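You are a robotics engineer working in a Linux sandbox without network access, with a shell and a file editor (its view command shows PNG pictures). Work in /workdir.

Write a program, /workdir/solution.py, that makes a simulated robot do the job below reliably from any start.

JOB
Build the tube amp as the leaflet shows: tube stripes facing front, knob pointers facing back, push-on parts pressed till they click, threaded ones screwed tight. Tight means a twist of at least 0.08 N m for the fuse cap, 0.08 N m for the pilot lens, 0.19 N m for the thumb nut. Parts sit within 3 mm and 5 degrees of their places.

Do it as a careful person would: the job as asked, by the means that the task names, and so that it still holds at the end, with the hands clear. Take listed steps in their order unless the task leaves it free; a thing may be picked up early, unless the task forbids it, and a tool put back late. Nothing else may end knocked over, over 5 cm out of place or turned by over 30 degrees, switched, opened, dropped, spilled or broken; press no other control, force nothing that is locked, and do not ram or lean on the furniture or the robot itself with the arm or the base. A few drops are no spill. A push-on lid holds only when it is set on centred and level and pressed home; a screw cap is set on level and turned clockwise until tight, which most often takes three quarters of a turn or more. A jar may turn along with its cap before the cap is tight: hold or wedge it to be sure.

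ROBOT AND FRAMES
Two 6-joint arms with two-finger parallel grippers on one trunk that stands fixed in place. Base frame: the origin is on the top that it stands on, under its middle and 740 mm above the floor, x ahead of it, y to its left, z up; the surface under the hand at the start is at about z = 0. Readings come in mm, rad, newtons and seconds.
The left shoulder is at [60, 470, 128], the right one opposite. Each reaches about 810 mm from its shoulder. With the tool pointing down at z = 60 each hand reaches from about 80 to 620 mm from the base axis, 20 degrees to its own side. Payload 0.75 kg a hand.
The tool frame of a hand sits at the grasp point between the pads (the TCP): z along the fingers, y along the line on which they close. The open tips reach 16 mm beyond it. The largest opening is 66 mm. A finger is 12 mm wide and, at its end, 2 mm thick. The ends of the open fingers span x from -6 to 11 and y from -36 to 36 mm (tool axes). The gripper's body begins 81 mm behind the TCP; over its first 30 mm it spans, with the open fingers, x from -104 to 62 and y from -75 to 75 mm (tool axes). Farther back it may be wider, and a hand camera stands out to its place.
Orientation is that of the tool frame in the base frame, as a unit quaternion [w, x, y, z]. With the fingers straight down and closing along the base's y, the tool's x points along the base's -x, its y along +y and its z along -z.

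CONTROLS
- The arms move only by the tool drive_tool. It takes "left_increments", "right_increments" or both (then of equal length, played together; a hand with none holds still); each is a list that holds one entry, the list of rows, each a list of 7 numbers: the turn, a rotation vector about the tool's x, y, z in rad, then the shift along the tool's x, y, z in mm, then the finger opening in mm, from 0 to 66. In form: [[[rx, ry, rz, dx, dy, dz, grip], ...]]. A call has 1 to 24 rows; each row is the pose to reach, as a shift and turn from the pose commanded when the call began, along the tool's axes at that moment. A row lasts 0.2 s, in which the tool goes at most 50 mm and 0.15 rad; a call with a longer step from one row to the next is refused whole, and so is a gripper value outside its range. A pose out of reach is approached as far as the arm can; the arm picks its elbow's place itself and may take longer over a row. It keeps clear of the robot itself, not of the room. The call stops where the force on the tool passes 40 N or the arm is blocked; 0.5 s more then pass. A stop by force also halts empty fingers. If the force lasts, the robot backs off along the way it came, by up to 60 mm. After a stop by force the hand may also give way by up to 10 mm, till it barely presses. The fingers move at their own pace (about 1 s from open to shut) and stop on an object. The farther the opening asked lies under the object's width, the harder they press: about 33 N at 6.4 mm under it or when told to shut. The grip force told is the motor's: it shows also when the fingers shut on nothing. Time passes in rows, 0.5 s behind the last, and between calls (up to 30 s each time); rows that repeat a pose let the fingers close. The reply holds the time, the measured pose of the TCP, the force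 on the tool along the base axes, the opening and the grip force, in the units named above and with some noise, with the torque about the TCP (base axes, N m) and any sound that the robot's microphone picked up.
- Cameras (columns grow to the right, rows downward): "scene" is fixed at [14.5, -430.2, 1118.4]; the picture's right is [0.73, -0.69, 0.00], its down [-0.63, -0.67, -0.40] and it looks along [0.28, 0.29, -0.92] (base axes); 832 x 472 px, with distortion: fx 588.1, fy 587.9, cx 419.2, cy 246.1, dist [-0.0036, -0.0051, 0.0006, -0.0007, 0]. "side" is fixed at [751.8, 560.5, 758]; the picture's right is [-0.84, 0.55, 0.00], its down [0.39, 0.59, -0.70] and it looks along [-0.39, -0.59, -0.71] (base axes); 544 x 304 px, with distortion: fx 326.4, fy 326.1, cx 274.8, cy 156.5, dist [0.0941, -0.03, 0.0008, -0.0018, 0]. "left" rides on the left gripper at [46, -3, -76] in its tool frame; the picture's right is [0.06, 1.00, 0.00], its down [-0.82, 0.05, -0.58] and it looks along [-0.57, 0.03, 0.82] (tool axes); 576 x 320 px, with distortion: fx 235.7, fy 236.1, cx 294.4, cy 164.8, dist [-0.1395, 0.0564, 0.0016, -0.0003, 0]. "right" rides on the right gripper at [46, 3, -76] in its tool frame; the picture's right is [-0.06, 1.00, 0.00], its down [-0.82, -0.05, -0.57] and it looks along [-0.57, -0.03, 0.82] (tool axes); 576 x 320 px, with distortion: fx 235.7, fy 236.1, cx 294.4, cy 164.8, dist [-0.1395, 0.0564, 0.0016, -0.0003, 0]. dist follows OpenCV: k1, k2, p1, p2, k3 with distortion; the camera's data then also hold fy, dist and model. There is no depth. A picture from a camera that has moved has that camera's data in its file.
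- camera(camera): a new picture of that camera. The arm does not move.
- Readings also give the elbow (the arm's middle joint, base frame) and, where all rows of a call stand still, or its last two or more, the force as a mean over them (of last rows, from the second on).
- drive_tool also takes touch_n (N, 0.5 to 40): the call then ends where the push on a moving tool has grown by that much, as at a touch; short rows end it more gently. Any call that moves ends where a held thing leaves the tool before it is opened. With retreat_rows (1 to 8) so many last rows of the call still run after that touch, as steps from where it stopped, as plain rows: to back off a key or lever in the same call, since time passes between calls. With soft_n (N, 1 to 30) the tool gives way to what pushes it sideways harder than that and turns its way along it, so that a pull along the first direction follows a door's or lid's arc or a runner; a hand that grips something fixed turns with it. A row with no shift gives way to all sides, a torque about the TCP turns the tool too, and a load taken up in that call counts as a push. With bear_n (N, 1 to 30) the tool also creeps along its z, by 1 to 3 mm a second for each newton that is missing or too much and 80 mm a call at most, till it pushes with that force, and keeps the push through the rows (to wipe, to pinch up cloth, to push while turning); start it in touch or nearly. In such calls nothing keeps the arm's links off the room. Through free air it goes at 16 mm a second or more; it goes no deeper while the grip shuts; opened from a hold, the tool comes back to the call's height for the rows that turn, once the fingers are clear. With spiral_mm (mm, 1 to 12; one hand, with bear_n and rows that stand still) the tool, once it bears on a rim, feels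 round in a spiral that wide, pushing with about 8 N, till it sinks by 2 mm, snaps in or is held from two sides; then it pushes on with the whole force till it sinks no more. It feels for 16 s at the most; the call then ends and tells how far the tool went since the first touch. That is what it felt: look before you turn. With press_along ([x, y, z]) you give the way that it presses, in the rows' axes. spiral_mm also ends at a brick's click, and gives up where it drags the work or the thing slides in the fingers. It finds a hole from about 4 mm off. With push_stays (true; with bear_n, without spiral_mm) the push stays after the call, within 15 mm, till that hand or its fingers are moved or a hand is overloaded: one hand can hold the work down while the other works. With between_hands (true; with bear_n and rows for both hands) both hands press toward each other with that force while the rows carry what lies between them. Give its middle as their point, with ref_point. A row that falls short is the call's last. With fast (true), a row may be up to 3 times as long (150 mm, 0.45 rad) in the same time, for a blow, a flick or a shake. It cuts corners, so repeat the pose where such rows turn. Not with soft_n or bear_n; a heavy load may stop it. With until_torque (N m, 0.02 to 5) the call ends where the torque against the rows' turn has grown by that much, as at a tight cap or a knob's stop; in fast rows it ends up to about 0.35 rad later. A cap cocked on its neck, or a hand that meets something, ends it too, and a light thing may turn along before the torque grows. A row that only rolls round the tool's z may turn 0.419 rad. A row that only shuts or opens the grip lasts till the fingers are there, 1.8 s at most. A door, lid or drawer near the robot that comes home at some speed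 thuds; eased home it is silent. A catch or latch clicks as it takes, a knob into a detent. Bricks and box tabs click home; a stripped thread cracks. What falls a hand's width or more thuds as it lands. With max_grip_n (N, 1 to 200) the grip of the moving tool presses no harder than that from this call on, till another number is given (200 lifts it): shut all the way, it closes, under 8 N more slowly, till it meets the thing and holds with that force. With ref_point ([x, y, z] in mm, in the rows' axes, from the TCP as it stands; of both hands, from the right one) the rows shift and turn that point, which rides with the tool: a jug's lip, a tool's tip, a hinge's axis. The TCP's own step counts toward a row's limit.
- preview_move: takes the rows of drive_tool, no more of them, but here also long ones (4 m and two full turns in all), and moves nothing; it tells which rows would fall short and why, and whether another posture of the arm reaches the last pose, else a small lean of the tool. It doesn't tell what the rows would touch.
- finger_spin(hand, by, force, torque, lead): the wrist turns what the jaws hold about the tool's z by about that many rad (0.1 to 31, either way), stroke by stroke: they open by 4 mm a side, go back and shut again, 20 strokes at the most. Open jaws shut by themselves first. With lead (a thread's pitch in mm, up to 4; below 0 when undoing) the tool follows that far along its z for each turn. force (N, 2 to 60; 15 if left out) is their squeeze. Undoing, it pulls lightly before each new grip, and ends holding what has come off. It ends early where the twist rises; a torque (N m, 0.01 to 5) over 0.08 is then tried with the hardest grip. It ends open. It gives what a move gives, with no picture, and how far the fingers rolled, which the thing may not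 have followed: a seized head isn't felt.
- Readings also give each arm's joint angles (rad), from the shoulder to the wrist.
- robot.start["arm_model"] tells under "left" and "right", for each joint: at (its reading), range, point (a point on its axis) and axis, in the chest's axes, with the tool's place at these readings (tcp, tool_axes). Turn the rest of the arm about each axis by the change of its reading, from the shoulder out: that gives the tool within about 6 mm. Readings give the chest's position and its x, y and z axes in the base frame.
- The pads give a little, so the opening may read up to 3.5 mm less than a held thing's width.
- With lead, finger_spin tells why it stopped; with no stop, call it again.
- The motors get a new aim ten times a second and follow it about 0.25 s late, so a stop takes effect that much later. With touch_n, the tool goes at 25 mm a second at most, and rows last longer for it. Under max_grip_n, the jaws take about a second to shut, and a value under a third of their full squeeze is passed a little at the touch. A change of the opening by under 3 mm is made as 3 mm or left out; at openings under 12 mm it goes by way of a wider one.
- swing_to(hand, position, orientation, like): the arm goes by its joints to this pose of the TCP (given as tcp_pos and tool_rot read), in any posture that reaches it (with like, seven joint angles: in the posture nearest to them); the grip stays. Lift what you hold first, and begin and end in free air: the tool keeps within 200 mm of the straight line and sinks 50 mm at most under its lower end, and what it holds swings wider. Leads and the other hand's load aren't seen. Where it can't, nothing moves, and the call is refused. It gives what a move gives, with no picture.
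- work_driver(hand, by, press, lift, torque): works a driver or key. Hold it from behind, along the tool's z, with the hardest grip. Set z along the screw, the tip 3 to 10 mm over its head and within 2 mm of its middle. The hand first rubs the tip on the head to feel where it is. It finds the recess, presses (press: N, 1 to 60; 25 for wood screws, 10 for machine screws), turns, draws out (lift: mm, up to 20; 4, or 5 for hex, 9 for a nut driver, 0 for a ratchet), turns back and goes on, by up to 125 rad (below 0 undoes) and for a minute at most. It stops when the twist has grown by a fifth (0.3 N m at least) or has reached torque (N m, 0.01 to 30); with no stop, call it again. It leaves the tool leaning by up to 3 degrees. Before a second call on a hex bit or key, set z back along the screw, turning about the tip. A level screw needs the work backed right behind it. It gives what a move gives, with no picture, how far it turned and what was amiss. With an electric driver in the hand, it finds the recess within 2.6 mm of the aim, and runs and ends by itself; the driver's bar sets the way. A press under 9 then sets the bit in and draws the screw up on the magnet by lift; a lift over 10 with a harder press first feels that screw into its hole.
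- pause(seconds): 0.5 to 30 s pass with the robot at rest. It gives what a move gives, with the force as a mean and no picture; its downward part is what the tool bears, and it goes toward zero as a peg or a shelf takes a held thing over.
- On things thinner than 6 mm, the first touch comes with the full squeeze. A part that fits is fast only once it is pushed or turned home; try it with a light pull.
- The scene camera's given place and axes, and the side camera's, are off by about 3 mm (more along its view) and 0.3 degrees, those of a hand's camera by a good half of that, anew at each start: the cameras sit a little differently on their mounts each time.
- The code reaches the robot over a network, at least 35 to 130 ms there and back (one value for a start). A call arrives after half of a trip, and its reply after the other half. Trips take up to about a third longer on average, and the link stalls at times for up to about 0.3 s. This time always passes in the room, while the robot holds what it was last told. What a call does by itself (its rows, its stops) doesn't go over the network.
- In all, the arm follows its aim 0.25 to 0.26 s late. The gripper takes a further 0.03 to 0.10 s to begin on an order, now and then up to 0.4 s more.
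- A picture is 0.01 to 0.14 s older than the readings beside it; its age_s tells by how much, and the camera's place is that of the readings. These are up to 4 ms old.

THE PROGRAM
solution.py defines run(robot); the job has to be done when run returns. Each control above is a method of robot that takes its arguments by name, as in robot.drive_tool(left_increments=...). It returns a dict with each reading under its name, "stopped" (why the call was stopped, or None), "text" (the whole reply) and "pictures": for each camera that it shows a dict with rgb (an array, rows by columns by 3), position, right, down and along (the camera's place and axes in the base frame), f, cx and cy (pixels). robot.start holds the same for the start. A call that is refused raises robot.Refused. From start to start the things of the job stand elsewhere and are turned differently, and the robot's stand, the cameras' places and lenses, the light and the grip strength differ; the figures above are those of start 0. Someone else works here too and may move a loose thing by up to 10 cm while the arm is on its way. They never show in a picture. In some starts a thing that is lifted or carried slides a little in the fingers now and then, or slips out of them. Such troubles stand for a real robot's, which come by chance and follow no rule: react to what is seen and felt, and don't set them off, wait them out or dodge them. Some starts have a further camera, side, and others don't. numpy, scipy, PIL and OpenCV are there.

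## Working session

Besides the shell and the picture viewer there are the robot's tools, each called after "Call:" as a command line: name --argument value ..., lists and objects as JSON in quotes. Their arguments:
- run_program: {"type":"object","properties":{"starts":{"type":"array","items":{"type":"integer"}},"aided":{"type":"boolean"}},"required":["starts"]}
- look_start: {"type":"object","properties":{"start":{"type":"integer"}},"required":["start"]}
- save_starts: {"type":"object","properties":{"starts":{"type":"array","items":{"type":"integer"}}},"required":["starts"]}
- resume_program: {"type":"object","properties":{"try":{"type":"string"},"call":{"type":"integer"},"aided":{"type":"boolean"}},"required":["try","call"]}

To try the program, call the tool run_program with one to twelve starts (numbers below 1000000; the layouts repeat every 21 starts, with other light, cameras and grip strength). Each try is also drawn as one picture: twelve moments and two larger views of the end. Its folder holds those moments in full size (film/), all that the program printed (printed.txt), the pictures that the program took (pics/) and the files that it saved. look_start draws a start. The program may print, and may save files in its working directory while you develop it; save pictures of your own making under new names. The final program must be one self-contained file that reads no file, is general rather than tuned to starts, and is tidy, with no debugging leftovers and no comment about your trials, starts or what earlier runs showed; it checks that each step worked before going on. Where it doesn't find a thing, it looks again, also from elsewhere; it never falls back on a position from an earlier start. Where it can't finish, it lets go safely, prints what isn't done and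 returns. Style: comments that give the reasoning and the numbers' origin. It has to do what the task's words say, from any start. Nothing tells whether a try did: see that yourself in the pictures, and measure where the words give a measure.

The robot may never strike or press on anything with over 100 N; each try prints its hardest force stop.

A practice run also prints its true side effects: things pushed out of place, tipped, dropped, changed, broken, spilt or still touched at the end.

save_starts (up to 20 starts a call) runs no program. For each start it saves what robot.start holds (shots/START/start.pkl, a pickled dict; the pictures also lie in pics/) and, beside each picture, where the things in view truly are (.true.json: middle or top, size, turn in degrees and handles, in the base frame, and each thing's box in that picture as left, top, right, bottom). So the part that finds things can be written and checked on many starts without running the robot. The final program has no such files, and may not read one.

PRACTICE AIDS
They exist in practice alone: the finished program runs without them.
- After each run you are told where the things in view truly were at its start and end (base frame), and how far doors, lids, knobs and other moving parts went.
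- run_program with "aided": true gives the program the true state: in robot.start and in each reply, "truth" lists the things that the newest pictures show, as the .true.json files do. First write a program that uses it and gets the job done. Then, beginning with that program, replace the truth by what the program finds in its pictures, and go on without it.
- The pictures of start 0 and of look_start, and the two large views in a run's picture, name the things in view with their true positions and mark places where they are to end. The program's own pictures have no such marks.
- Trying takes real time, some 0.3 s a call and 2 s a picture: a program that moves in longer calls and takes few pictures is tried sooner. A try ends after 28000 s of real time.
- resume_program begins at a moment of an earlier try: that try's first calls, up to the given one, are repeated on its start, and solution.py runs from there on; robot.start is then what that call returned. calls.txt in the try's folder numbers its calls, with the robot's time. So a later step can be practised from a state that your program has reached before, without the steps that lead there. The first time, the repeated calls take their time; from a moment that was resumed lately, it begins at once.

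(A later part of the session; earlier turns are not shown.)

```bash
cd /workdir && cat src/a_geometry.py src/b_body.py src/c_view.py
```

```text
"""Builds the tube amp of the leaflet with two arms.

Units are mm, rad, N and s. A pose is a 4 x 4 matrix; "world" is the base frame as the cameras see it.
"""
import itertools
from contextlib import suppress
from dataclasses import dataclass, field

import cv2
import numpy as np
from scipy.linalg import block_diag
from scipy.spatial.transform import Rotation

# ------------------------------------------------------------------------------------------------
# Geometry
# ------------------------------------------------------------------------------------------------

X, Y, Z = np.eye(3)
rad = np.radians
norm = np.linalg.norm
inv = np.linalg.inv


class Trouble(Exception):
    """A step did not work; its caller may try it again in another way."""


def unit(v):
    return v / np.maximum(norm(v, axis=-1, keepdims=True), 1e-12)


def angle_between(a, b):
    return np.arccos(np.clip((unit(a) * unit(b)).sum(-1), -1, 1))


def wrap(angle):
    return (angle + np.pi) % (2 * np.pi) - np.pi


def pose(position=(0, 0, 0), rotation=np.eye(3)):
    """One pose, or a stack of them."""
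    position = np.asarray(position, float)
    out = np.zeros(np.broadcast_shapes(position.shape[:-1], rotation.shape[:-2]) + (4, 4))
    out[..., :3, :3], out[..., :3, 3], out[..., 3, 3] = rotation, position, 1
    return out


def shift(x=0.0, y=0.0, z=0.0):
    return pose(np.stack(np.broadcast_arrays(x, y, z), -1))


def rotation(vector):
    vector = np.asarray(vector, float)
    return Rotation.from_rotvec(vector.reshape(-1, 3)).as_matrix().reshape(vector.shape[:-1] + (3, 3))


def rotation_vector(matrix):
    return Rotation.from_matrix(matrix.reshape(-1, 3, 3)).as_rotvec().reshape(matrix.shape[:-2] + (3,))


def turn(axis, angle):
    return pose(rotation=rotation(np.multiply.outer(angle, axis)))


def apply(frame, points):
    return np.asarray(points, float) @ np.swapaxes(frame[..., :3, :3], -1, -2) + frame[..., None, :3, 3]


def place_of(frame):
    return frame[..., :3, 3]


def axis_of(frame):
    return frame[..., :3, 2]


def yaw_of(frame):
    return np.arctan2(frame[..., 1, 0], frame[..., 0, 0])


def nudged(frame, twist):
    """The frame turned about its own origin and shifted, by (turn, shift) along the outer axes."""
    twist = np.asarray(twist, float)
    return pose(place_of(frame) + twist[..., 3:], rotation(twist[..., :3]) @ frame[..., :3, :3])


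def twist_between(start, end):
    """The (turn, shift) for which nudged(start, ...) is end."""
    turned = rotation_vector(end[..., :3, :3] @ np.swapaxes(start[..., :3, :3], -1, -2))
    return np.concatenate([turned, place_of(end) - place_of(start)], -1)


def aligned(frame, direction):
    """The frame with its z turned onto the direction by the shortest way."""
    about = np.cross(axis_of(frame), direction)
    return nudged(frame, np.r_[unit(about) * angle_between(axis_of(frame), direction), 0, 0, 0])


def skew(v):
    return np.array([[0, -v[2], v[1]], [v[2], 0, -v[0]], [-v[1], v[0], 0]])


def carried(offset):
    """Maps a twist at one point of a rigid body to the twist at a point that far from it."""
    out = np.eye(6)
    out[3:, :3] = -skew(offset)
    return out


def spread(degrees, mm):
    """A twist's covariance from the standard deviations of its turn and shift."""
    return np.diag(np.r_[rad(np.broadcast_to(degrees, 3)), np.broadcast_to(mm, 3)] ** 2)


@dataclass(eq=False)
class Solid:
    """A box, or a cylinder along its z, centred on its frame."""
    frame: np.ndarray
    half: np.ndarray
    round: bool = False

    def moved(self, frame):
        return Solid(frame @ self.frame, self.half, self.round)

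    def local(self, points):
        return (points - place_of(self.frame)) @ self.frame[:3, :3]

    def distance(self, points):
        """Signed distance of the points from the surface."""
        p = np.abs(self.local(points))
        if self.round:
            over = np.stack([np.hypot(p[..., 0], p[..., 1]), p[..., 2]], -1) - self.half[1:]
        else:
            over = p - self.half
        return norm(np.maximum(over, 0), axis=-1) + np.minimum(over.max(-1), 0)

    def hides(self, points, eye, grow=0.0):
        """Whether the line of sight from the eye passes through the solid before it reaches each point."""
        start, half = self.local(eye), self.half + grow
        ray = self.local(points) - start + 1e-9
        ends = np.stack([(-half - start) / ray, (half - start) / ray])
        enter, leave = ends.min(0).max(-1), ends.max(0).min(-1)
        if self.round:
            a, b = (ray[..., :2] ** 2).sum(-1), ray[..., :2] @ start[:2]
            root = np.sqrt(np.maximum(b * b - a * (start[:2] @ start[:2] - half[0] ** 2), 0))
            enter, leave = np.maximum(enter, (-b - root) / a), np.minimum(leave, (-b + root) / a)
        return (enter < leave) & (leave > 0) & ((1 - enter) * norm(ray, axis=-1) > 1.5 + 3 * max(grow, 0))


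def box(xs, ys, zs):
    spans = np.array([xs, ys, zs], float)
    return Solid(pose(spans.mean(1)), np.abs(spans[:, 1] - spans[:, 0]) / 2)


def cylinder(x, y, zs, radius):
    return Solid(shift(x, y, np.mean(zs)), np.array([radius, radius, abs(zs[1] - zs[0]) / 2]), True)


def clearance(solids, centres, radii):
    """The least gap between the solids and each set of spheres (centres: ... x n x 3)."""
    radii = np.broadcast_to(radii, centres.shape[-2])
    sets = centres.reshape(-1, len(radii), 3)
    gaps = np.full(len(sets), 25.0)  # larger gaps all count the same
    low, high = (sets - radii[:, None]).min(1), (sets + radii[:, None]).max(1)
    for solid in solids:
        reach = np.abs(solid.frame[:3, :3]) @ solid.half
        near = np.maximum(low - place_of(solid.frame) - reach, place_of(solid.frame) - reach - high).max(1) < np.maximum(gaps, 0)
        if near.any():
            gaps[near] = np.minimum(gaps[near], (solid.distance(sets[near]) - radii).min(1))
    return gaps.reshape(centres.shape[:-2])


# ------------------------------------------------------------------------------------------------
# The arms' and hands' shape
# ------------------------------------------------------------------------------------------------

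# Link lengths as in robot.start["arm_model"], taken at zero angles: the upper arm has a crank.
UPPER_ARM, CRANK, FOREARM, WRIST_TO_TCP = np.hypot(59.55, 300), np.arctan2(59.55, 300), 300.0, 199.8
JOINT_AXES = (Z, Y, Y, Z, Y, Z)
JOINT_LINKS = ((0, 0, 0), (0, 0, 0), (59.55, 0, 300), (0, 0, 200), (0, 0, 100), (0, 0, WRIST_TO_TCP))
# Inside the true ranges by about 0.12 rad, and away from the stretched elbow and the straight wrist.
JOINT_LOW = np.array([-2.0, -1.2, 0.45, -2.9, 0.22, -2.92])
JOINT_HIGH = np.array([2.0, 1.10, 2.9, 2.9, 2.08, 2.92])
HAND_DOWN = turn(Y, np.pi)
FULL_OPENING = 66.0
TIP, PAD = 16.0, 2.5  # the finger tips reach this far beyond the TCP, and their middle lies at this x

# A finger's sections from tip to root, measured in pictures of one hand taken by the other:
# z, x from, x to, and the inner and outer face counted from the tip's inner face.
FINGER = np.array([[16, -4, 8, 0, 2], [0, -8, 13, 1, 8], [-14, -12, 17, 2.5, 14], [-34, -20, 22, 4, 22],
                   [-55, -29, 32, 6, 27], [-78, -24, 26, 6, 27]], float)


def joint_frames(shoulder, joints):
    """The frame after each joint; the last one is the tool's."""
    frames, frame = [], pose(shoulder)
    for i, (axis, link) in enumerate(zip(JOINT_AXES, JOINT_LINKS)):
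        frame = frame @ pose(link) @ turn(axis, joints[..., i])
        frames.append(frame)
    return frames


def jacobian(shoulder, joints):
    """The tool's twist for a small turn of each joint."""
    frames = joint_frames(shoulder, joints)
    axes = np.array([frame[:3, :3] @ axis for frame, axis in zip(frames, JOINT_AXES)])
    levers = place_of(frames[-1]) - np.array([place_of(frame) for frame in frames])
    return np.hstack([axes, np.cross(axes, levers)]).T


def solve_joints(shoulder, tool):
    """Joint angles for the tool's poses with the elbow up and the wrist bent down; nan where out of reach."""
    x, y, z = np.moveaxis(place_of(tool) - WRIST_TO_TCP * axis_of(tool) - shoulder, -1, 0)
    out, far = np.hypot(x, y), np.sqrt(x * x + y * y + z * z)
    with np.errstate(invalid="ignore"):
        lift = np.arctan2(out, z) - CRANK - np.arccos((UPPER_ARM ** 2 + far ** 2 - FOREARM ** 2) / (2 * UPPER_ARM * far))
        elbow = np.pi + CRANK - np.arccos((UPPER_ARM ** 2 + FOREARM ** 2 - far ** 2) / (2 * UPPER_ARM * FOREARM))
    waist = np.arctan2(y, x)
    m = turn(Y, -np.nan_to_num(lift + elbow)) @ turn(Z, -waist) @ tool
    return np.stack([waist, lift, elbow, np.arctan2(m[..., 1, 2], m[..., 0, 2]),
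                     np.arccos(np.clip(m[..., 2, 2], -1, 1)), np.arctan2(m[..., 2, 1], -m[..., 2, 0])], -1)


def joint_slack(joints):
    """How far the tightest joint is inside its working range; below zero if it is outside.
    The wrist also keeps 50 mm off the waist's axis, over which the arm would whirl round."""
    out = UPPER_ARM * np.sin(joints[..., 1] + CRANK) + FOREARM * np.sin(joints[..., 1] + joints[..., 2])
    return np.nan_to_num(np.minimum(np.minimum(joints - JOINT_LOW, JOINT_HIGH - joints).min(-1), (out - 50) / 200), nan=-1.0)


def finger_spheres():
    """One finger, filled with spheres: rows of x, y from the inner face, z and radius."""
    rows = []
    for z in (15, 12, 8, 3, -3, -11, -21, -33, -47, -64):
        x0, x1, inner, outer = (np.interp(z, FINGER[::-1, 0], FINGER[::-1, i]) for i in range(1, 5))
        radius = (outer - inner) / 2
        count = int(np.clip(np.ceil((x1 - x0) / (2 * radius)), 3, 4))
        rows += [(x, inner + radius, z, radius) for x in np.linspace(x0 + radius, x1 - radius, count)]
    return np.array(rows)


FINGER_SPHERES = finger_spheres()
# Rail, hand camera, camera bracket opposite it and wrist. For their first 30 mm the task gives the bounds.
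BODY_SPHERES = np.array([(x, y, -95, 19) for x in (-22, 11) for y in np.linspace(-60, 60, 7)]
                        + [(32, 0, -86, 12), (49, 0, -85, 15), (-50, 0, -116, 18), (-66, 0, -116, 20)]
                        + [(x, y, z, 17) for x, z in ((-88, -102), (-97, -114), (-80, -124)) for y in (-9, 9)]
                        + [(0, 0, z, 37) for z in (-125, -150, -175, -200)], float)


def hand_spheres(opening):
    """The hand as spheres in tool axes: rows of x, y, z and radius."""
    finger = FINGER_SPHERES + [0, opening / 2, 0, 0]
    return np.vstack([finger, finger * [1, -1, 1, 1], BODY_SPHERES])


def arm_spheres(shoulder, joints):
    """Centres and radii of spheres that cover the forearm and the upper arm."""
    frames = joint_frames(shoulder, joints)
    root, elbow, wrist = (place_of(frames[i])[..., None, :] for i in (1, 2, 4))
    along = np.linspace(0, 1, 8)[:, None]
    return np.concatenate([root + along * (elbow - root), elbow + along * (wrist - elbow)], -2), np.full(16, 42.0)


# ------------------------------------------------------------------------------------------------
# Pictures, and fitting the edges of a model to them
# ------------------------------------------------------------------------------------------------

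PAINTS = ("red", "blue", "green", "orange", "brass", "grey", "dark", "glint")


def paint_maps(rgb):
    """Which of the paints each pixel may be, a bit for each. Ratios of colours don't change with the light: the grey table has
    about 0.1 for log red/green and -0.13 for log blue/green in every camera, the boards' wood 0.33 and -0.43."""
    red, green, blue = np.moveaxis(cv2.GaussianBlur(np.log(rgb + 12), (0, 0), 0.8), -1, 0)
    warm, cold = red - green, blue - green
    grey, dark = (warm < 0.45) & (np.abs(cold + 0.1) < 0.21), (warm < 0.6) & (cold < 0.1) & (green < np.log(65))
    glint = cv2.dilate(np.abs(cv2.Laplacian(blue, -1)), np.ones((3, 3))) > 0.1
    return np.packbits([warm > 0.7, cold > 0.2, (warm < -0.15) & (cold < -0.2), (warm > 0.48) & (cold < -0.3),
                        (np.abs(warm - 0.27) < 0.37) & (cold < -0.6), grey, dark, glint], 0, bitorder="little")[0]


def ring(x, y, z, radius, polarity=0, count=28):
    """Edge points of a level circle. An edge point is a row of position, tangent and polarity:
    +1 where the picture gets lighter outward, -1 where darker, 0 where that depends on the light."""
    a = np.linspace(0, 2 * np.pi, count, endpoint=False)
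    c, s, zero = np.cos(a), np.sin(a), np.zeros(count)
    return np.c_[x + radius * c, y + radius * s, z + zero, -s, c, zero, polarity + zero]


def line(start, end, polarity=0, count=25):
    """Edge points of a straight line; "outward" is to its right, seen from above."""
    tangent = unit(np.subtract(end, start, dtype=float))
    return np.c_[np.linspace(start, end, count), np.tile(tangent, (count, 1)), np.full(count, polarity)]


def moved_edges(frame, edges):
    return np.c_[apply(frame, edges[:, :3]), edges[:, 3:6] @ frame[:3, :3].T, edges[:, 6]]


def camera_pose(picture):
    axes = np.array([picture["right"], picture["down"], picture["along"]], float).T
    return pose(picture["position"], rotation(rotation_vector(axes)))


class View:
    """A picture with its lens and the camera's pose in the world."""

    def __init__(self, picture, camera):
        self.camera, self.frame = camera, camera_pose(picture)
        self.joints, self.tracked = None, False  # for a hand's camera: its arm's posture, and whether it made out the chassis
        rgb = np.asarray(picture["rgb"], np.float32)
        self.height, self.width = rgb.shape[:2]
        self.focal = np.array([picture["f"], picture.get("fy", picture["f"])], float)
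        self.centre = np.array([picture["cx"], picture["cy"]], float)
        self.dist = np.array(picture.get("dist", np.zeros(5)), float)
        self.blocked = np.zeros(rgb.shape[:2], bool)
        # In logarithms an edge is as strong in the shade as in the light; the 25 keeps the grain of black down.
        self.log, self.paints = cv2.GaussianBlur(np.log(rgb + 25), (0, 0), 0.7), paint_maps(rgb)
        self.doubt = spread(0.3, 3)  # of the camera's pose
        self.known_slopes = {}

    @property
    def eye(self):
        return place_of(self.frame)

    def pixels(self, local):
        """Pixels of points given in the camera's axes; far outside the picture if they can't be seen."""
        depth = np.maximum(local[..., 2], 1e-3)
        x, y = local[..., 0] / depth, local[..., 1] / depth
        k1, k2, p1, p2, k3 = self.dist
        r2 = np.minimum(x * x + y * y, 4.0)  # the lens polynomial holds only within the picture
        gain = 1 + r2 * (k1 + r2 * (k2 + r2 * k3))
        bent = np.stack([x * gain + 2 * p1 * x * y + p2 * (r2 + 2 * x * x),
                         y * gain + 2 * p2 * x * y + p1 * (r2 + 2 * y * y)], -1)
        return np.clip(bent * self.focal + self.centre, -5000, 5000)

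    def project(self, points, frame=None):
        frame = self.frame if frame is None else frame
        return self.pixels((points - frame[..., None, :3, 3]) @ frame[..., :3, :3])

    def lookup(self, image, uv):
        """The image's values at the nearest pixels."""
        return image[np.clip(np.rint(uv[..., 1]), 0, self.height - 1).astype(int),
                     np.clip(np.rint(uv[..., 0]), 0, self.width - 1).astype(int)]

    def shows(self, uv):
        """Whether these pixels are in the picture and not covered by the hand's own fingers."""
        inside = (uv > 2).all(-1) & (uv[..., 0] < self.width - 3) & (uv[..., 1] < self.height - 3)
        return inside & ~self.lookup(self.blocked, uv)

    def sees(self, points, solids=(), grow=0.0):
        seen = self.shows(self.project(points))
        for solid in solids:
            seen[seen] = ~solid.hides(points[seen], self.eye, grow)
        return seen

    def block_fingers(self, tool_in_camera, opening):
        """Masks the fingers, with three pixels to spare for the camera's mounting error."""
        mask = np.zeros(self.blocked.shape, np.uint8)
        for side in (-1, 1):
            rings = np.array([[(x, side * (opening / 2 + y), z) for x in (x0, x1) for y in (inner, outer)]
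                              for z, x0, x1, inner, outer in FINGER])
            steps = np.linspace(rings[:-1], rings[1:], 5, axis=1).reshape(-1, 4, 3)
            for corners in np.concatenate([steps[:-1], steps[1:]], 1):
                local = apply(tool_in_camera, corners)
                if local[:, 2].min() > 5:
                    cv2.fillConvexPoly(mask, cv2.convexHull(np.rint(self.pixels(local)).astype(np.int32)), 1)
        self.blocked = cv2.dilate(mask, np.ones((7, 7), np.uint8)) > 0

    def normals(self, edges, frame=None):
        """Pixels of the edge points and the picture's directions across the edges."""
        uv = self.project(edges[..., :3], frame)
        along = unit(self.project(edges[..., :3] + 0.2 * edges[..., 3:6], frame) - uv)
        return uv, np.stack([-along[..., 1], along[..., 0]], -1)

    def slopes(self, blur):
        """The direction of the strongest change of colour at each pixel, at full length only for clear edges."""
        if blur not in self.known_slopes:
            smooth = cv2.GaussianBlur(self.log, (0, 0), blur)
            both = np.stack([cv2.Sobel(smooth, -1, 1, 0), cv2.Sobel(smooth, -1, 0, 1)], -1) / 8
            channel = (both ** 2).sum(-1).argmax(-1)
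            best = np.take_along_axis(both, channel[..., None, None], 2)[:, :, 0]
            best /= norm(best, axis=-1, keepdims=True) + 0.02
            best[self.blocked] = best[[0, -1]] = best[:, [0, -1]] = 0
            self.known_slopes[blur] = best.astype(np.float16)  # dozens of views are kept at a time
        return self.known_slopes[blur]

    def agreement(self, slopes, uv, across, polarity):
        """About 1 for an edge point on a picture's edge of its direction, about 0 anywhere else."""
        slope = self.lookup(slopes, uv).astype(float)
        crossing = (slope * across).sum(-1)
        return np.where(polarity == 0, 2.75 * np.abs(crossing) - 1.75 * norm(slope, axis=-1), crossing * polarity)

    def find_edges(self, edges, reach):
        """Seeks each edge point across its edge, preferring near ones. Gives which were found, where, and the normals."""
        uv, across = self.normals(edges)
        steps = np.arange(-reach - 1, reach + 1.01, 0.5)
        grid = (uv[:, None] + steps[:, None] * across[:, None]).astype(np.float32)
        profile = cv2.remap(self.log, grid[..., 0], grid[..., 1], cv2.INTER_CUBIC, borderMode=cv2.BORDER_REPLICATE)
        change = profile[:, 2:] - profile[:, :-2]
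        strength = norm(change, axis=2) * (change.sum(2) * edges[:, 6:7] >= 0)
        before, here, after, steps = strength[:, :-2], strength[:, 1:-1], strength[:, 2:], steps[2:-2]
        score = np.where((here > before) & (here >= after), np.minimum(here, 0.25), 0) * np.exp(-0.85 * (steps / reach) ** 2)
        best = np.arange(len(edges)), score.argmax(1)
        fraction = 0.25 * (before[best] - after[best]) / np.minimum(before[best] - 2 * here[best] + after[best], -1e-6)
        found = score[best] > 0.035
        return found, (uv + (steps[best[1]] + fraction)[:, None] * across)[found], across[found]

    def find_dots(self, points, reach):
        """Seeks small dark dots. Gives which were found, and where."""
        grey = cv2.transform(self.log, np.full((1, 3), 1 / 3))
        darkness = cv2.GaussianBlur(grey, (0, 0), 2.2) - cv2.GaussianBlur(grey, (0, 0), 0.6)
        steps = np.arange(-reach, reach + 0.01, 0.25)
        offsets = np.stack(np.meshgrid(steps, steps), -1).reshape(-1, 2)
        grid = (self.project(points)[:, None] + offsets).astype(np.float32)
        values = cv2.remap(darkness, grid[..., 0], grid[..., 1], cv2.INTER_CUBIC)
        best = values.argmax(1)
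        found = (np.abs(offsets[best]).max(1) < reach) & (values.max(1) > 0.025)
        return found, grid[np.arange(len(points)), best][found]


def likeness(view, shape, frames, blur):
    """For each of a stack of poses: how well the shape's edges and paints agree with the picture, from 0
    to about 1, and what share of it is in the picture."""
    frames, edges, spots = shape.sketches(frames, view.eye)
    cameras = inv(frames) @ view.frame
    uv, across = view.normals(edges, cameras)
    shown = view.shows(uv)
    score = (view.agreement(view.slopes(blur), uv, across, edges[..., 6]) * shown).sum(-1) / (shown.sum(-1) + 1)
    if spots is not None:
        uv, paint = view.project(spots[..., :3], cameras), spots[..., 3].astype(int)
        counted = view.shows(uv) & (paint >= 0)
        right = (view.lookup(view.paints, uv) >> paint) % 2 == 1
        score = (0.15 + 0.85 * score) * (0.25 + 0.75 * ((right & counted).sum(-1) + 0.7) / (counted.sum(-1) + 1))
    return score, shown.mean(-1)


def robust_step(residuals, size, prior_offset, prior_weight, scale, noise=1.0):
    """One Gauss-Newton step for `size` unknowns with a prior, in which far-off residuals count little.
    residuals(step) gives pixels for a stack of steps. Returns the step and the information in the residuals."""
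    table = residuals(np.vstack([np.zeros(size), 1e-4 * np.eye(size)]))
    slope = (table[0] - table[1:]).T / 1e-4
    weight = 1 / (1 + (table[0] / scale) ** 2) / noise ** 2
    information = slope.T @ (slope * weight[:, None])
    return np.linalg.solve(information + prior_weight,
                           slope.T @ (weight * table[0]) - prior_weight @ prior_offset), information


@dataclass
class Fit:
    frame: np.ndarray
    information: np.ndarray  # what the picture alone tells on the frame's twist
    hits: int  # marks that lie on the picture's own
    share: float

    def alone(self, prior, covariance):
        """Takes the prior out of the fit again. Gives the twist that the picture alone speaks for, and its covariance."""
        noise = inv(self.information + 1e-3 * inv(covariance))
        return noise @ (self.information + inv(covariance)) @ twist_between(prior, self.frame), noise


def fit(view, shape, prior, covariance, solids=()):
    """Moves a shape from its prior pose till its edges and dots meet the picture's. None if too little of it is in view."""
    def visible(frame):
        edges, dots = shape.marks(apply(inv(frame), [view.eye])[0])
        places = apply(frame, dots)
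        near = norm(places - view.eye, axis=1) < 1.25 * view.focal[0]  # farther dots are under 2 px
        return edges[view.sees(apply(frame, edges[:, :3]), solids)], dots[near & view.sees(places, solids)]

    def cameras(frame, twists):
        return inv(nudged(frame, twists)) @ view.frame

    weight, (edges, dots) = inv(covariance), visible(prior)
    if len(edges) < 20:
        return None

    # The less is known, the more poses are drawn from the prior; each is also slid across the picture.
    some = edges[::1 + len(edges) // 200]
    draws = np.random.default_rng(0).multivariate_normal(np.zeros(6), covariance, 300)
    blur = np.median(np.std(view.project(some[:, :3], cameras(prior, draws[:30])), axis=0).max(-1))
    draws = np.vstack([np.zeros(6), draws[:int(np.clip(blur ** 2, 0, 300))]])
    reach = int(np.clip(2 * blur, 4, 12)) // 2 * 2
    slides, starts = np.mgrid[-reach:reach + 1:2, -reach:reach + 1:2].reshape(2, -1).T, []
    for draw, uv, across in zip(draws, *view.normals(some, cameras(prior, draws))):
        score = view.agreement(view.slopes(1.3), uv + slides[:, None], across, some[:, 6]).mean(-1)
        starts.append((score.max(), nudged(prior, draw), uv + slides[score.argmax()]))

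    fits = []
    for _, frame, wanted in sorted(starts, key=lambda start: -start[0])[:4]:
        step, _ = robust_step(lambda d: (wanted - view.project(some[:, :3], cameras(frame, d))).reshape(len(d), -1),
                              6, twist_between(prior, frame), weight, 1e3)
        frame = nudged(frame, step)
        for reach in (4, 3, 2, 2):
            edges, dots = visible(frame)
            if len(edges) < 20:
                break
            on_edge, edge_uv, across = view.find_edges(moved_edges(frame, edges), reach)
            on_dot, dot_uv = view.find_dots(apply(frame, dots), min(reach, 3)) if len(dots) else ([], np.zeros((0, 2)))

            def residuals(d):
                frames = cameras(frame, d)
                return np.hstack([((edge_uv - view.project(edges[on_edge, :3], frames)) * across).sum(-1),
                                  1.5 * (dot_uv - view.project(dots[on_dot], frames)).reshape(len(d), -1)])
            for _ in range(3):
                step, information = robust_step(residuals, 6, twist_between(prior, frame), weight, 0.3 * reach)
                frame = nudged(frame, step)
        else:
            hits = int((np.abs(residuals(np.zeros((1, 6)))) < 0.8).sum())
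            fits.append(Fit(frame, information, hits, hits / (len(edges) + 2 * len(dots))))
    return max(fits, key=lambda found: found.hits, default=None)
```

```bash
cd /workdir && cat src/d_shapes.py src/e_arm.py
```

```text
# ------------------------------------------------------------------------------------------------
# What the things look like
# ------------------------------------------------------------------------------------------------
# All sizes come from fitting these models to close hand-camera pictures taken from many sides.

class Printed:
    """A shape whose edges and dots lie on its top, so that the same ones show from anywhere above."""

    def __init__(self, edges, dots=()):
        self.edges, self.dots = np.vstack(edges), np.reshape(dots, (-1, 3))

    def marks(self, eye):
        return self.edges, self.dots

    def sketches(self, frames, eye):
        return frames, self.edges[::1 + len(self.edges) // 150], None


class Turned:
    """A shape that is round about its z. Its origin is the middle of its lower end."""

    def __init__(self, outline, rims, bends=(), glass=None, paints=(), mark=()):
        """Outline, rims and bends are pairs of z and radius. The outline bounds what is opaque, from the
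        bottom up. Rims always show as edges; bends, the soft corners of a dome, only where the sight grazes
        them. Glass is a clear wall: z from, z to and radius. Paints are z, radius and colour of places on
        the surface. The mark is the edges of a stripe or pointer."""
        self.outline = np.array(outline, float)
        self.height = self.outline[-1, 0]
        self.walls = [(*low, *high) for low, high in zip(self.outline, self.outline[1:]) if high[0] - low[0] > 1.4]
        if glass:
            self.walls.append((glass[0], glass[2], glass[1], glass[2]))
        self.rims, self.bends = (np.vstack([np.zeros((0, 7))] + [ring(0, 0, z, r, 0, int(8 + 2.4 * r)) for z, r in circles])
                                 for circles in (rims, bends))
        self.mark = np.vstack(mark) if mark else None
        spots = np.array([(r * np.cos(a), r * np.sin(a), z, PAINTS.index(paint))
                          for z, r, paint in paints for a in rad([-50, -25, 0, 25, 50])])
        # For searching: a fixed number of edge points and painted spots, as seen from every 10 degrees of height.
        self.edge_table, self.spot_table = [], []
        for angle in rad(np.arange(5, 180, 10)):
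            eye = 300 * (np.sin(angle) * X + np.cos(angle) * Z) + self.height / 2 * Z
            edges, shown = self.marks(eye)[0], ~self.covers(spots[:, :3], eye)
            self.edge_table.append(edges[np.linspace(0, len(edges) - 1, 60).astype(int)])
            self.spot_table.append(np.c_[spots[:, :3], np.where(shown, spots[:, 3], -1)])
        self.edge_table, self.spot_table = np.array(self.edge_table), np.array(self.spot_table)

    def facing(self, points, eye, dz):
        """Above zero where the wall dz higher than each point is turned toward the eye."""
        z, radius = points[:, 2] + dz, np.hypot(points[:, 0], points[:, 1])
        slope = (np.interp(z + 0.01, *self.outline.T) - np.interp(z - 0.01, *self.outline.T)) / 0.02
        return (np.c_[points[:, :2], -slope * radius] * (eye - points)).sum(1)

    def covers(self, points, eye):
        """Whether the shape hides these points of its own from the eye."""
        ray = points[..., None, :] + unit(eye - points)[..., None, :] * np.geomspace(1, 70, 16)[:, None]
        radius = np.interp(ray[..., 2], *self.outline.T, left=0, right=0)
        return (np.hypot(ray[..., 0], ray[..., 1]) < radius - 0.2).any(-1)

    def marks(self, eye):
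        """The edges that an eye at this place sees, and no dots."""
        grazed = self.facing(self.bends[:, :3], eye, -0.1) * self.facing(self.bends[:, :3], eye, 0.1) < 0
        edges = [self.rims, self.bends[grazed]]
        for z0, r0, z1, r1 in self.walls:
            graze = (r0 + (r1 - r0) / (z1 - z0) * (eye[2] - z0)) / np.hypot(*eye[:2])
            for side in (-1, 1) * int(abs(graze) < 1):
                a = np.arctan2(eye[1], eye[0]) + side * np.arccos(graze)
                out, count = np.array([np.cos(a), np.sin(a), 0]), int(np.ceil((z1 - z0) / 2.5))
                edges.append(line(r0 * out + z0 * Z, r1 * out + z1 * Z, 0, 2 * count + 1)[1::2])
        edges = np.vstack(edges)
        return edges[~self.covers(edges[:, :3], eye)], np.zeros((0, 3))

    def facing_mark(self, eyes):
        """The cosine of the angle at which these eyes see the mark: a pointer lies on the top, a stripe on the wall."""
        middle = self.mark[:, :3].mean(0)
        return unit(eyes - middle) @ (Z if middle[2] >= self.height else unit(middle * [1, 1, 0]))

    def sketches(self, frames, eye):
        """The frames turned to face the eye, and the tabled edges and spots for each."""
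        x, y, z = np.einsum("ni,nij->jn", eye - place_of(frames), frames[:, :3, :3])
        row = np.minimum(np.arctan2(np.hypot(x, y), z - self.height / 2) // rad(10), 17).astype(int)
        return frames @ turn(Z, np.arctan2(y, x)), self.edge_table[row], self.spot_table[row]


class Marked:
    """A turned shape together with its stripe or pointer, once it is known roughly where that is."""

    def __init__(self, shape):
        self.shape = shape

    def shows(self, eye):
        return bool(self.shape.facing_mark(eye) > 0.3)

    def marks(self, eye):
        edges, dots = self.shape.marks(eye)
        return np.vstack([edges] + [self.shape.mark] * self.shows(eye)), dots


def rectangle(x, y, z, polarity=0, count=25, corner=6):
    """Edge points of a level rectangle with these half sides, without its corners."""
    corners = np.array([(-x, -y, z), (x, -y, z), (x, y, z), (-x, y, z)], float)
    return np.vstack([line(a + corner * unit(b - a), b - corner * unit(b - a), polarity, count)
                      for a, b in zip(corners, np.roll(corners, -1, 0))])


# The chassis's frame lies on the table under the middle octal socket; x runs to the right and y to the back.
PLATE = 56.0
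FUSE_AT, LENS_AT = (-155.0, -82.0), (157.0, -82.0)
KNOBS_AT = [(x, -72.0) for x in (34.0, 73.0, 112.0)]
SMALL_AT = [(x, -60.0) for x in (-104.0, -58.0, -12.0)]
CLAMPS_AT = [(x, 74.0) for x in (-29.0, 29.0)]
OCTALS_AT = [(x, 0.0) for x in (-58.0, 0.0, 58.0)]
POSTS_AT = [(x, 0.0) for x in (-104.0, 104.0)]
FUSE_TOP, LENS_TOP, SHAFT_TOP, SMALL_TOP, CLAMP_TOP, OCTAL_TOP = 79.0, 66.0, 70.0, 64.5, 68.0, 71.0
POST_TOP, STUD_TOP = 160.0, 180.0

CHASSIS = Printed(
    [ring(*at, OCTAL_TOP - 0.55, 17.8, 0, 40) for at in OCTALS_AT]
    + [ring(*at, SMALL_TOP, 12.1, -1) for at in SMALL_AT] + [ring(*at, SMALL_TOP - 1, 6.2, 1, 20) for at in SMALL_AT]
    + [ring(*at, CLAMP_TOP, 15.7, 1, 36) for at in CLAMPS_AT]
    + [ring(*FUSE_AT, FUSE_TOP, 8.9, 0, 20), ring(*LENS_AT, LENS_TOP - 0.4, 10, 0, 20), ring(*LENS_AT, LENS_TOP, 7.5, 0, 20),
       line((-178.8, 105, 53.5), (-178.8, -105, 53.5), -1), line((178.8, -105, 53.5), (178.8, 105, 53.5), -1),
       line((170, 110.1, 52), (-170, 110.1, 52), -1, 40), line((-170, -110.1, 52), (170, -110.1, 52), -1, 40)],
    # Printed dots round the knob shafts, and the octal sockets' pin holes but for the two beside the keyway.
    [(x + 16.2 * np.sin(a), y + 16.2 * np.cos(a), PLATE) for x, y in KNOBS_AT for a in rad(np.arange(-135, 136, 27))]
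    + [(x + 8.9 * np.cos(a), y + 8.9 * np.sin(a), OCTAL_TOP) for x, y in OCTALS_AT for a in rad(np.arange(-22.5, 203, 45))])
CHASSIS_BODY = box((-184, 184), (-110, 110), (0, PLATE))
CHASSIS_FITTINGS = (
    [box((side * 88, side * 171), (63, 96), (PLATE, PLATE + 62)) for side in (-1, 1)]
    + [box((side * 99, side * 160), (50, 108), (PLATE, PLATE + 54)) for side in (-1, 1)]
    + [cylinder(*at, (PLATE, POST_TOP), 7) for at in POSTS_AT] + [cylinder(*at, (POST_TOP, STUD_TOP), 3) for at in POSTS_AT]
    + [cylinder(*at, (PLATE, OCTAL_TOP), 18) for at in OCTALS_AT] + [cylinder(*at, (PLATE, SMALL_TOP), 12) for at in SMALL_AT]
    + [cylinder(*at, (PLATE, CLAMP_TOP), 18) for at in CLAMPS_AT] + [cylinder(*at, (PLATE, SHAFT_TOP), 3) for at in KNOBS_AT]
    + [cylinder(*FUSE_AT, (PLATE, FUSE_TOP), 9), cylinder(*LENS_AT, (PLATE, LENS_TOP), 10)])

# Two boards hold the parts: one has rings for the tubes, the other rings for fuse and lens and rests for the guard.
BOARD_TOP = 8.0
BOARD_BODY = box((-126, 126), (-99, 99), (0, BOARD_TOP))
SMALL_RINGS, BIG_RINGS = ([(x, y) for y in (-62.0, 0.0, 62.0)] for x in (-96.0, -32.0))
FUSE_RING, LENS_RING = (90.0, 68.0), (90.0, 12.0)
TUBE_BOARD = Printed([rectangle(126, 99, BOARD_TOP, 0, 30)] + [ring(*at, 16.3, r, 0, 10) for at in SMALL_RINGS for r in (6.3, 13.4)]
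                     + [ring(*at, 23.5, r, 0, 10) for at in BIG_RINGS for r in (4.3, 17.9)])
TUBE_BOARD_FITTINGS = [cylinder(*at, (0, 16), 13.5) for at in SMALL_RINGS] + [cylinder(*at, (0, 23.5), 18) for at in BIG_RINGS]
KNOB_BOARD = Printed([rectangle(126, 99, BOARD_TOP, 0, 30), ring(*FUSE_RING, 30, 8.9, 0, 20), ring(*FUSE_RING, 30, 3.7, 0, 10),
                      ring(*LENS_RING, 16, 10.4, 0, 20), ring(*LENS_RING, 16, 6.4, 0, 14)])
KNOB_BOARD_FITTINGS = ([cylinder(*FUSE_RING, (0, 30), 9), cylinder(*LENS_RING, (0, 16), 10.5)]
                       + [box((x - 6, x + 6), (-90, -30), (0, 20)) for x in (-65, 65)])

# The leaflet stands on a wedge, 422 wide, and leans back by 28 degrees. Its frame lies at the middle of its foot.
LEAN = turn(Y, rad(28))
LEAFLET = Printed([moved_edges(LEAN, edges) for edges in (line((0, 205, 1), (0, -205, 1), -1, 60),
                                                          line((0, 211, 10), (0, 211, 200)), line((0, -211, 10), (0, -211, 200)))])
LEAFLET_BODY = box((0, 150), (-213, 213), (-80, 310)).moved(LEAN)


def octal_tube(height, base):
    """A big tube: spigot, base with its stripe, and in the glass a mica disc, the anode and a mirror dome."""
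    dome = [(height - 8, 13.4), (height - 4, 11.2)]
    return Turned([(0, 4), (14, 4), (14, 15.8), (34, 15.8), (34, 4), (42, 4), (42, 13), (42.6, 13), (42.6, 7),
                   (height - 12.3, 7), (height - 12.3, 14.2), *dome, (height + 0.8, 0)],
                  [(14, 15.8), (34, 15.8), (42.6, 13), (42.6, 7), (height - 12.3, 14.2)], dome, (34, height - 11, 14.3),
                  [(20, 15.8, base), (28, 15.8, base), (52, 7, "dark"), (height - 22, 7, "dark")],
                  [line((3.1, -16.1, 17), (3.1, -16.1, 32), -1, 10), line((-3.1, -16.1, 32), (-3.1, -16.1, 17), -1, 10)])


GUARD_BODY, GUARD_PITCH = box((-118, 118), (-23, 23), (0, 8)), 12
LENS_DOME = [(20.3, 8.3), (22.7, 6.9), (24.1, 3.9)]
SMALL_DOME = [(46.4, 10), (50.8, 7.6)]
CAN = [(0, 12.5), (1, 13.5), (75, 13.5), (76, 12.5)]
SHAPES = {
    "fuse cap": Turned([(0, 3), (21.3, 3), (21.3, 12.1), (35, 12.1)], [(0, 3), (21.3, 12.1), (35, 12.1)],
                       paints=[(2, 3, "glint"), (19, 3, "glint"), (28, 12.1, "grey"), (35, 6, "grey")]),
    "pilot lens": Turned([(0, 6), (7, 6), (7, 11.7), (18, 11.7), (18, 9.1), *LENS_DOME, (24.6, 0)],
                         [(0, 6), (7, 6), (7, 11.7), (18, 11.7), (18, 9.1)], LENS_DOME,
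                         paints=[(*at, "green") for at in LENS_DOME] + [(3, 6, "glint"), (12, 11.7, "glint")]),
    "knob": Turned([(0, 12.5), (2, 12.5), (2, 10.9), (18, 10.3)], [(0, 3.2), (1, 12.5), (18, 10.3)],
                   paints=[(0, 8, "dark"), (1, 12.5, "dark"), (7, 10.7, "dark"), (13, 10.5, "dark"), (18, 7, "grey")],
                   # So many points, because the pointer's edges are far clearer than the black outline.
                   mark=[line((1.3, 1.5, 18.7), (1.3, 10, 18.7), -1, 100), line((-1.3, 10, 18.7), (-1.3, 1.5, 18.7), -1, 100)]),
    "small tube": Turned([(0, 1), (14, 1), (14, 9.3), (14.5, 9.3), (14.5, 5.1), (43.6, 5.1), (43.6, 10.3), *SMALL_DOME, (54.7, 0)],
                         [(14.5, 9.3), (14.5, 5.1), (43.6, 10.3)], SMALL_DOME, (7, 45, 10.5),
                         [(z, 5.1, "dark") for z in (19, 26, 33)] + [(52.5, 4, "grey")]),
    "shield": Turned([(0, 14.8), (10, 14.8), (13, 14.3), (60.2, 14.3), (62, 13)], [(0, 14.8), (0, 13.5), (62, 13), (62, 6.7)],
                     [(60.2, 14.3)], paints=[(z, 14.3, "red") for z in (15, 31, 47)] + [(62, 10, "red")]),
    "capacitor": Turned(CAN, [(76, 10.4)], CAN, paints=[(z, 13.5, "blue") for z in (15, 38, 61)] + [(0, 6, "blue"), (76, 6, "grey")]),
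    "power tube": octal_tube(92, "dark"),
    "rectifier": octal_tube(84, "orange"),
    "guard": Printed([rectangle(118, 23, 8, 0, 20)] + [ring(x, 0, 8, 3.6, 0, 14) for x in (-104, 104)]
                     + [line((x + 2.6 * side, -14 * side, 8.4), (x + 2.6 * side, 14 * side, 8.4), -1, 4)
                        for x in np.arange(-78, 79, GUARD_PITCH) for side in (-1, 1)]),
    "thumb nut": Turned([(0, 7), (4, 7), (4, 12.8), (14, 12.8)], [(0, 3.1), (0, 7), (4, 12.8), (14, 12.8), (14, 3.1)],
                        paints=[(4, 10, "brass"), (9, 12.8, "brass"), (14, 10, "brass"), (14, 6, "brass")]),
}




# ------------------------------------------------------------------------------------------------
# An arm: where it truly is, and how to get it where it should be
# ------------------------------------------------------------------------------------------------

# A joint comes to rest this far behind its command (friction) and this far below it (weight).
FRICTION = np.array([2.7, 15.0, 6.0, 2.5, 3.2, 3.4]) * 1e-3
SAG = np.array([0.0, 14.0, 5.0, 0.0, 3.0, 0.0]) * 1e-3
STIFFNESS = np.array([170, 220, 390, 62, 150, 20]) * 1e3  # N mm per rad, from pushing on the chassis
# What the readings leave open, as standard deviations: the joints' zeros, the twist of the arm's stand
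# against the chassis as the scene camera has placed it, and the twist of the camera on its mount.
ERROR_SIZES = np.r_[rad([0.8, 0.5, 0.7, 2.0, 2.5, 3.0]), rad([0.2, 0.2, 0.6]), 6, 6, 1, rad([0.17] * 3), 1.3, 1.3, 1.8]
VIEW_ERROR = spread(0.08, 0.25)  # what these errors leave unexplained of a camera's pose
SOLID = 15.0  # N: the hand has come down on something, for friction alone reads up to about 11
ROW_TURN, ROW_SHIFT, ROWS = 0.14, 46.0, 20  # under drive_tool's limits, and a call stays under half a turn


class Ear:
    """Counts the push fits that are heard snapping home, less those that are heard popping out."""

    def __init__(self):
        self.clicks = 0

    def listen(self, reply):
        for sounds in reply["text"].split("heard:")[1:]:
            self.clicks += sounds.split("\n")[0].count("snap") - sounds.split("\n")[0].count("pop")
        return reply


class Arm:
    """Joint angles here are those read; poses are true ones, as far as the pictures have taught the errors."""

    def __init__(self, robot, side, ear):
        self.robot, self.side, self.ear = robot, side, ear
        model = robot.start["arm_model"][side]
        self.shoulder = np.add(robot.start["chest position"], model["point"][1])
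        self.errors, self.doubt = np.zeros(18), np.diag(ERROR_SIZES ** 2)
        self.opening, self.part = FULL_OPENING, None
        self.note(robot.start)
        self.command, self.friction = self.joints - SAG, np.zeros(6)  # the latter: how far the command leads each joint
        self.lens = View(robot.start["pictures"][side], side)
        self.nominal_mount = inv(joint_frames(self.shoulder, self.joints)[-1]) @ self.lens.frame

    def note(self, reply):
        """Takes over the readings of a reply."""
        w, *xyz = reply[self.side + "_tool_rot"]
        self.joints = solve_joints(self.shoulder, pose(reply[self.side + "_tcp_pos"], Rotation.from_quat([*xyz, w]).as_matrix()))
        self.width, self.bearing = reply[self.side + "_width"], reply[self.side + "_ft_force"][2]

    @property
    def stand(self):
        return pose(self.shoulder) @ nudged(np.eye(4), self.errors[6:12]) @ pose(-self.shoulder)

    @property
    def mount(self):
        return self.nominal_mount @ nudged(np.eye(4), self.errors[12:])

    @property
    def tool(self):
        return self.tool_at(self.joints)

    def tool_at(self, joints):
        return self.stand @ joint_frames(self.shoulder, joints + self.errors[:6])[-1]

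    def joints_for(self, tool):
        return solve_joints(self.shoulder, inv(self.stand) @ tool) - self.errors[:6]

    def error_slopes(self, joints=None):
        """How each error twists the camera."""
        joints = self.joints if joints is None else joints
        tool = self.tool_at(joints)
        camera = tool @ self.mount
        return np.hstack([carried(place_of(camera) - place_of(tool)) @ jacobian(self.shoulder, joints + self.errors[:6]),
                          carried(place_of(camera) - self.shoulder), np.kron(np.eye(2), camera[:3, :3])])

    def picture(self):
        picture = self.ear.listen(self.robot.camera(camera=self.side))["pictures"][self.side]
        # The arm creeps on a little after a move, and the picture comes with the fresher reading.
        self.joints = solve_joints(self.shoulder, camera_pose(picture) @ inv(self.nominal_mount))
        view = View(picture, self.side)
        view.joints = self.joints
        view.block_fingers(inv(self.mount), self.width)
        self.locate(view)
        return view

    def would_show(self, cameras, points):
        """For each of these poses of its camera: which points would be in the picture and clear of the fingers."""
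        self.lens.block_fingers(inv(self.mount), self.opening)
        return self.lens.shows(self.lens.project(points, cameras))

    def locate(self, view):
        """Gives a view of this hand its pose, by the errors as they are known now."""
        slopes = self.error_slopes(view.joints)
        view.frame, view.doubt = self.tool_at(view.joints) @ self.mount, slopes @ self.doubt @ slopes.T + VIEW_ERROR

    def drive(self, rows, **options):
        """Plays rows of turn and shift with the fingers' present order. Gives why it stopped, if it did."""
        rows = np.c_[rows, np.full(len(rows), self.opening)]
        reply = self.ear.listen(self.robot.drive_tool(**{self.side + "_increments": [rows.tolist()]}, **options))
        self.note(reply)
        stopped = reply["stopped"] or ("a pose is out of reach" if "out of reach" in reply["text"] else None)
        if stopped:
            self.command, self.friction = self.joints, np.clip(SAG, -FRICTION, FRICTION)  # a stop sets the command to the reading
        return stopped

    def strain(self, joints, force, point):
        """How far the command must lead the soft joints for the tool's point to push straight down with this force.
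        A command that merely lies lower would also push sideways, and so tilt the part or slide the chassis."""
        lever = self.tool_at(joints)[:3, :3] @ point
        return -force * np.r_[np.cross(lever, Z), Z] @ jacobian(self.shoulder, joints + self.errors[:6]) / STIFFNESS

    def follow(self, path, rest=0, force=0.0, point=(0, 0, 0), pace=ROW_SHIFT, **options):
        """Moves through these joint angles, leading each joint by its friction, and pushing down if a force is given.
        The command goes at most `pace` mm a row and stands still for `rest` rows at the end."""
        leads = [self.friction]
        for step in np.diff(np.vstack([self.joints, path]), axis=0):
            # A step of a tenth of the friction isn't worth turning the lead round, which is itself that uncertain.
            leads.append(np.clip(leads[-1] + 10 * step, -FRICTION, FRICTION))
        strains = np.array([self.strain(joints, force, point) for joints in path]) if force else 0
        commands = np.vstack([self.command, np.add(path, leads[1:]) - SAG + strains])
        while True:
            poses = joint_frames(self.shoulder, commands)[-1]
            steps = twist_between(poses[:-1], poses[1:])
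            long = np.flatnonzero((norm(steps[:, :3], axis=1) > ROW_TURN) | (norm(steps[:, 3:], axis=1) > pace))
            if not len(long):
                break
            commands = np.insert(commands, long + 1, (commands[long] + commands[long + 1]) / 2, axis=0)
        poses = np.concatenate([poses] + [poses[-1:]] * rest)
        for first in range(0, len(poses) - 1, ROWS):
            rows = inv(poses[first]) @ poses[first + 1:first + 1 + ROWS]
            stopped = self.drive(np.c_[rotation_vector(rows[:, :3, :3]), place_of(rows)], **options)
            if stopped:
                return stopped
        self.command, self.friction = commands[-1], leads[-1]
        if not force:  # in free air the readings show where the command truly lies
            self.friction = 0.7 * self.friction + 0.3 * np.clip(self.command + SAG - self.joints, -FRICTION, FRICTION)
            self.command = self.joints + self.friction - SAG
        return None

    def line(self, goal, step):
        """Joint angles along the straight line to a pose."""
        twist = twist_between(self.tool, goal)
        count = int(np.ceil(max(norm(twist[3:]) / step, norm(twist[:3]) / 0.1, 1e-6)))
        path = self.joints_for(nudged(self.tool, np.linspace(0, 1, count + 1)[1:, None] * twist))
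        if joint_slack(path).min() < -0.1 or np.abs(np.diff(np.vstack([self.joints, path]), axis=0)).max() > 1.0:
            raise Trouble(f"the {self.side} arm can't go straight there")
        return path

    def glide(self, goal, step=12.0, **options):
        return self.follow(self.line(goal, step), **options)

    def settle(self, goal, point=(0, 0, 0), across=1.2, upright=1.8):
        """Goes straight to a pose and corrects till a point of the tool is within these mm of its place.
        Each move ends about 1 mm off by chance, so finer limits only mean more tries."""
        def miss():
            return (apply(self.tool, [point]) - apply(goal, [point]))[0]

        for _ in range(4):
            off, bearing = miss(), self.bearing
            if norm(off[:2]) < across and abs(off[2]) < upright and norm(twist_between(self.tool, goal)[:3]) < rad(1):
                return
            # The shoulder has the most friction, and leaving the height as it is mostly spares it a reversal.
            stopped = self.glide(shift(z=off[2] * (abs(off[2]) < upright)) @ goal, rest=1)
            if stopped:
                raise Trouble(f"the {self.side} arm was stopped: {stopped}")
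            # Against something solid each correction adds some 8 N.
            if miss()[2] > upright and self.bearing > max(bearing + 5, SOLID):
                self.relax()
                raise Trouble(f"the {self.side} hand has come down on something")
        if norm(miss()[:2]) > 4.5 or abs(miss()[2]) > 10:
            raise Trouble(f"the {self.side} arm does not get to its place")

    def relax(self):
        """Takes the push off, and stays where it is."""
        self.friction = np.zeros(6)
        self.follow([self.joints], pace=15)

    def feel_for_hole(self, radius):
        """Bears down lightly and feels round for the hole that a held part has missed."""
        self.drive(np.zeros((2, 6)), bear_n=8, spiral_mm=radius, press_along=(-self.tool[2, :3]).tolist())
        self.command, self.friction = self.joints, np.clip(SAG, -FRICTION, FRICTION)

    def set_fingers(self, opening, **options):
        self.opening = float(np.clip(opening, 0, FULL_OPENING))
        self.drive(np.zeros((1, 6)), **options)
```

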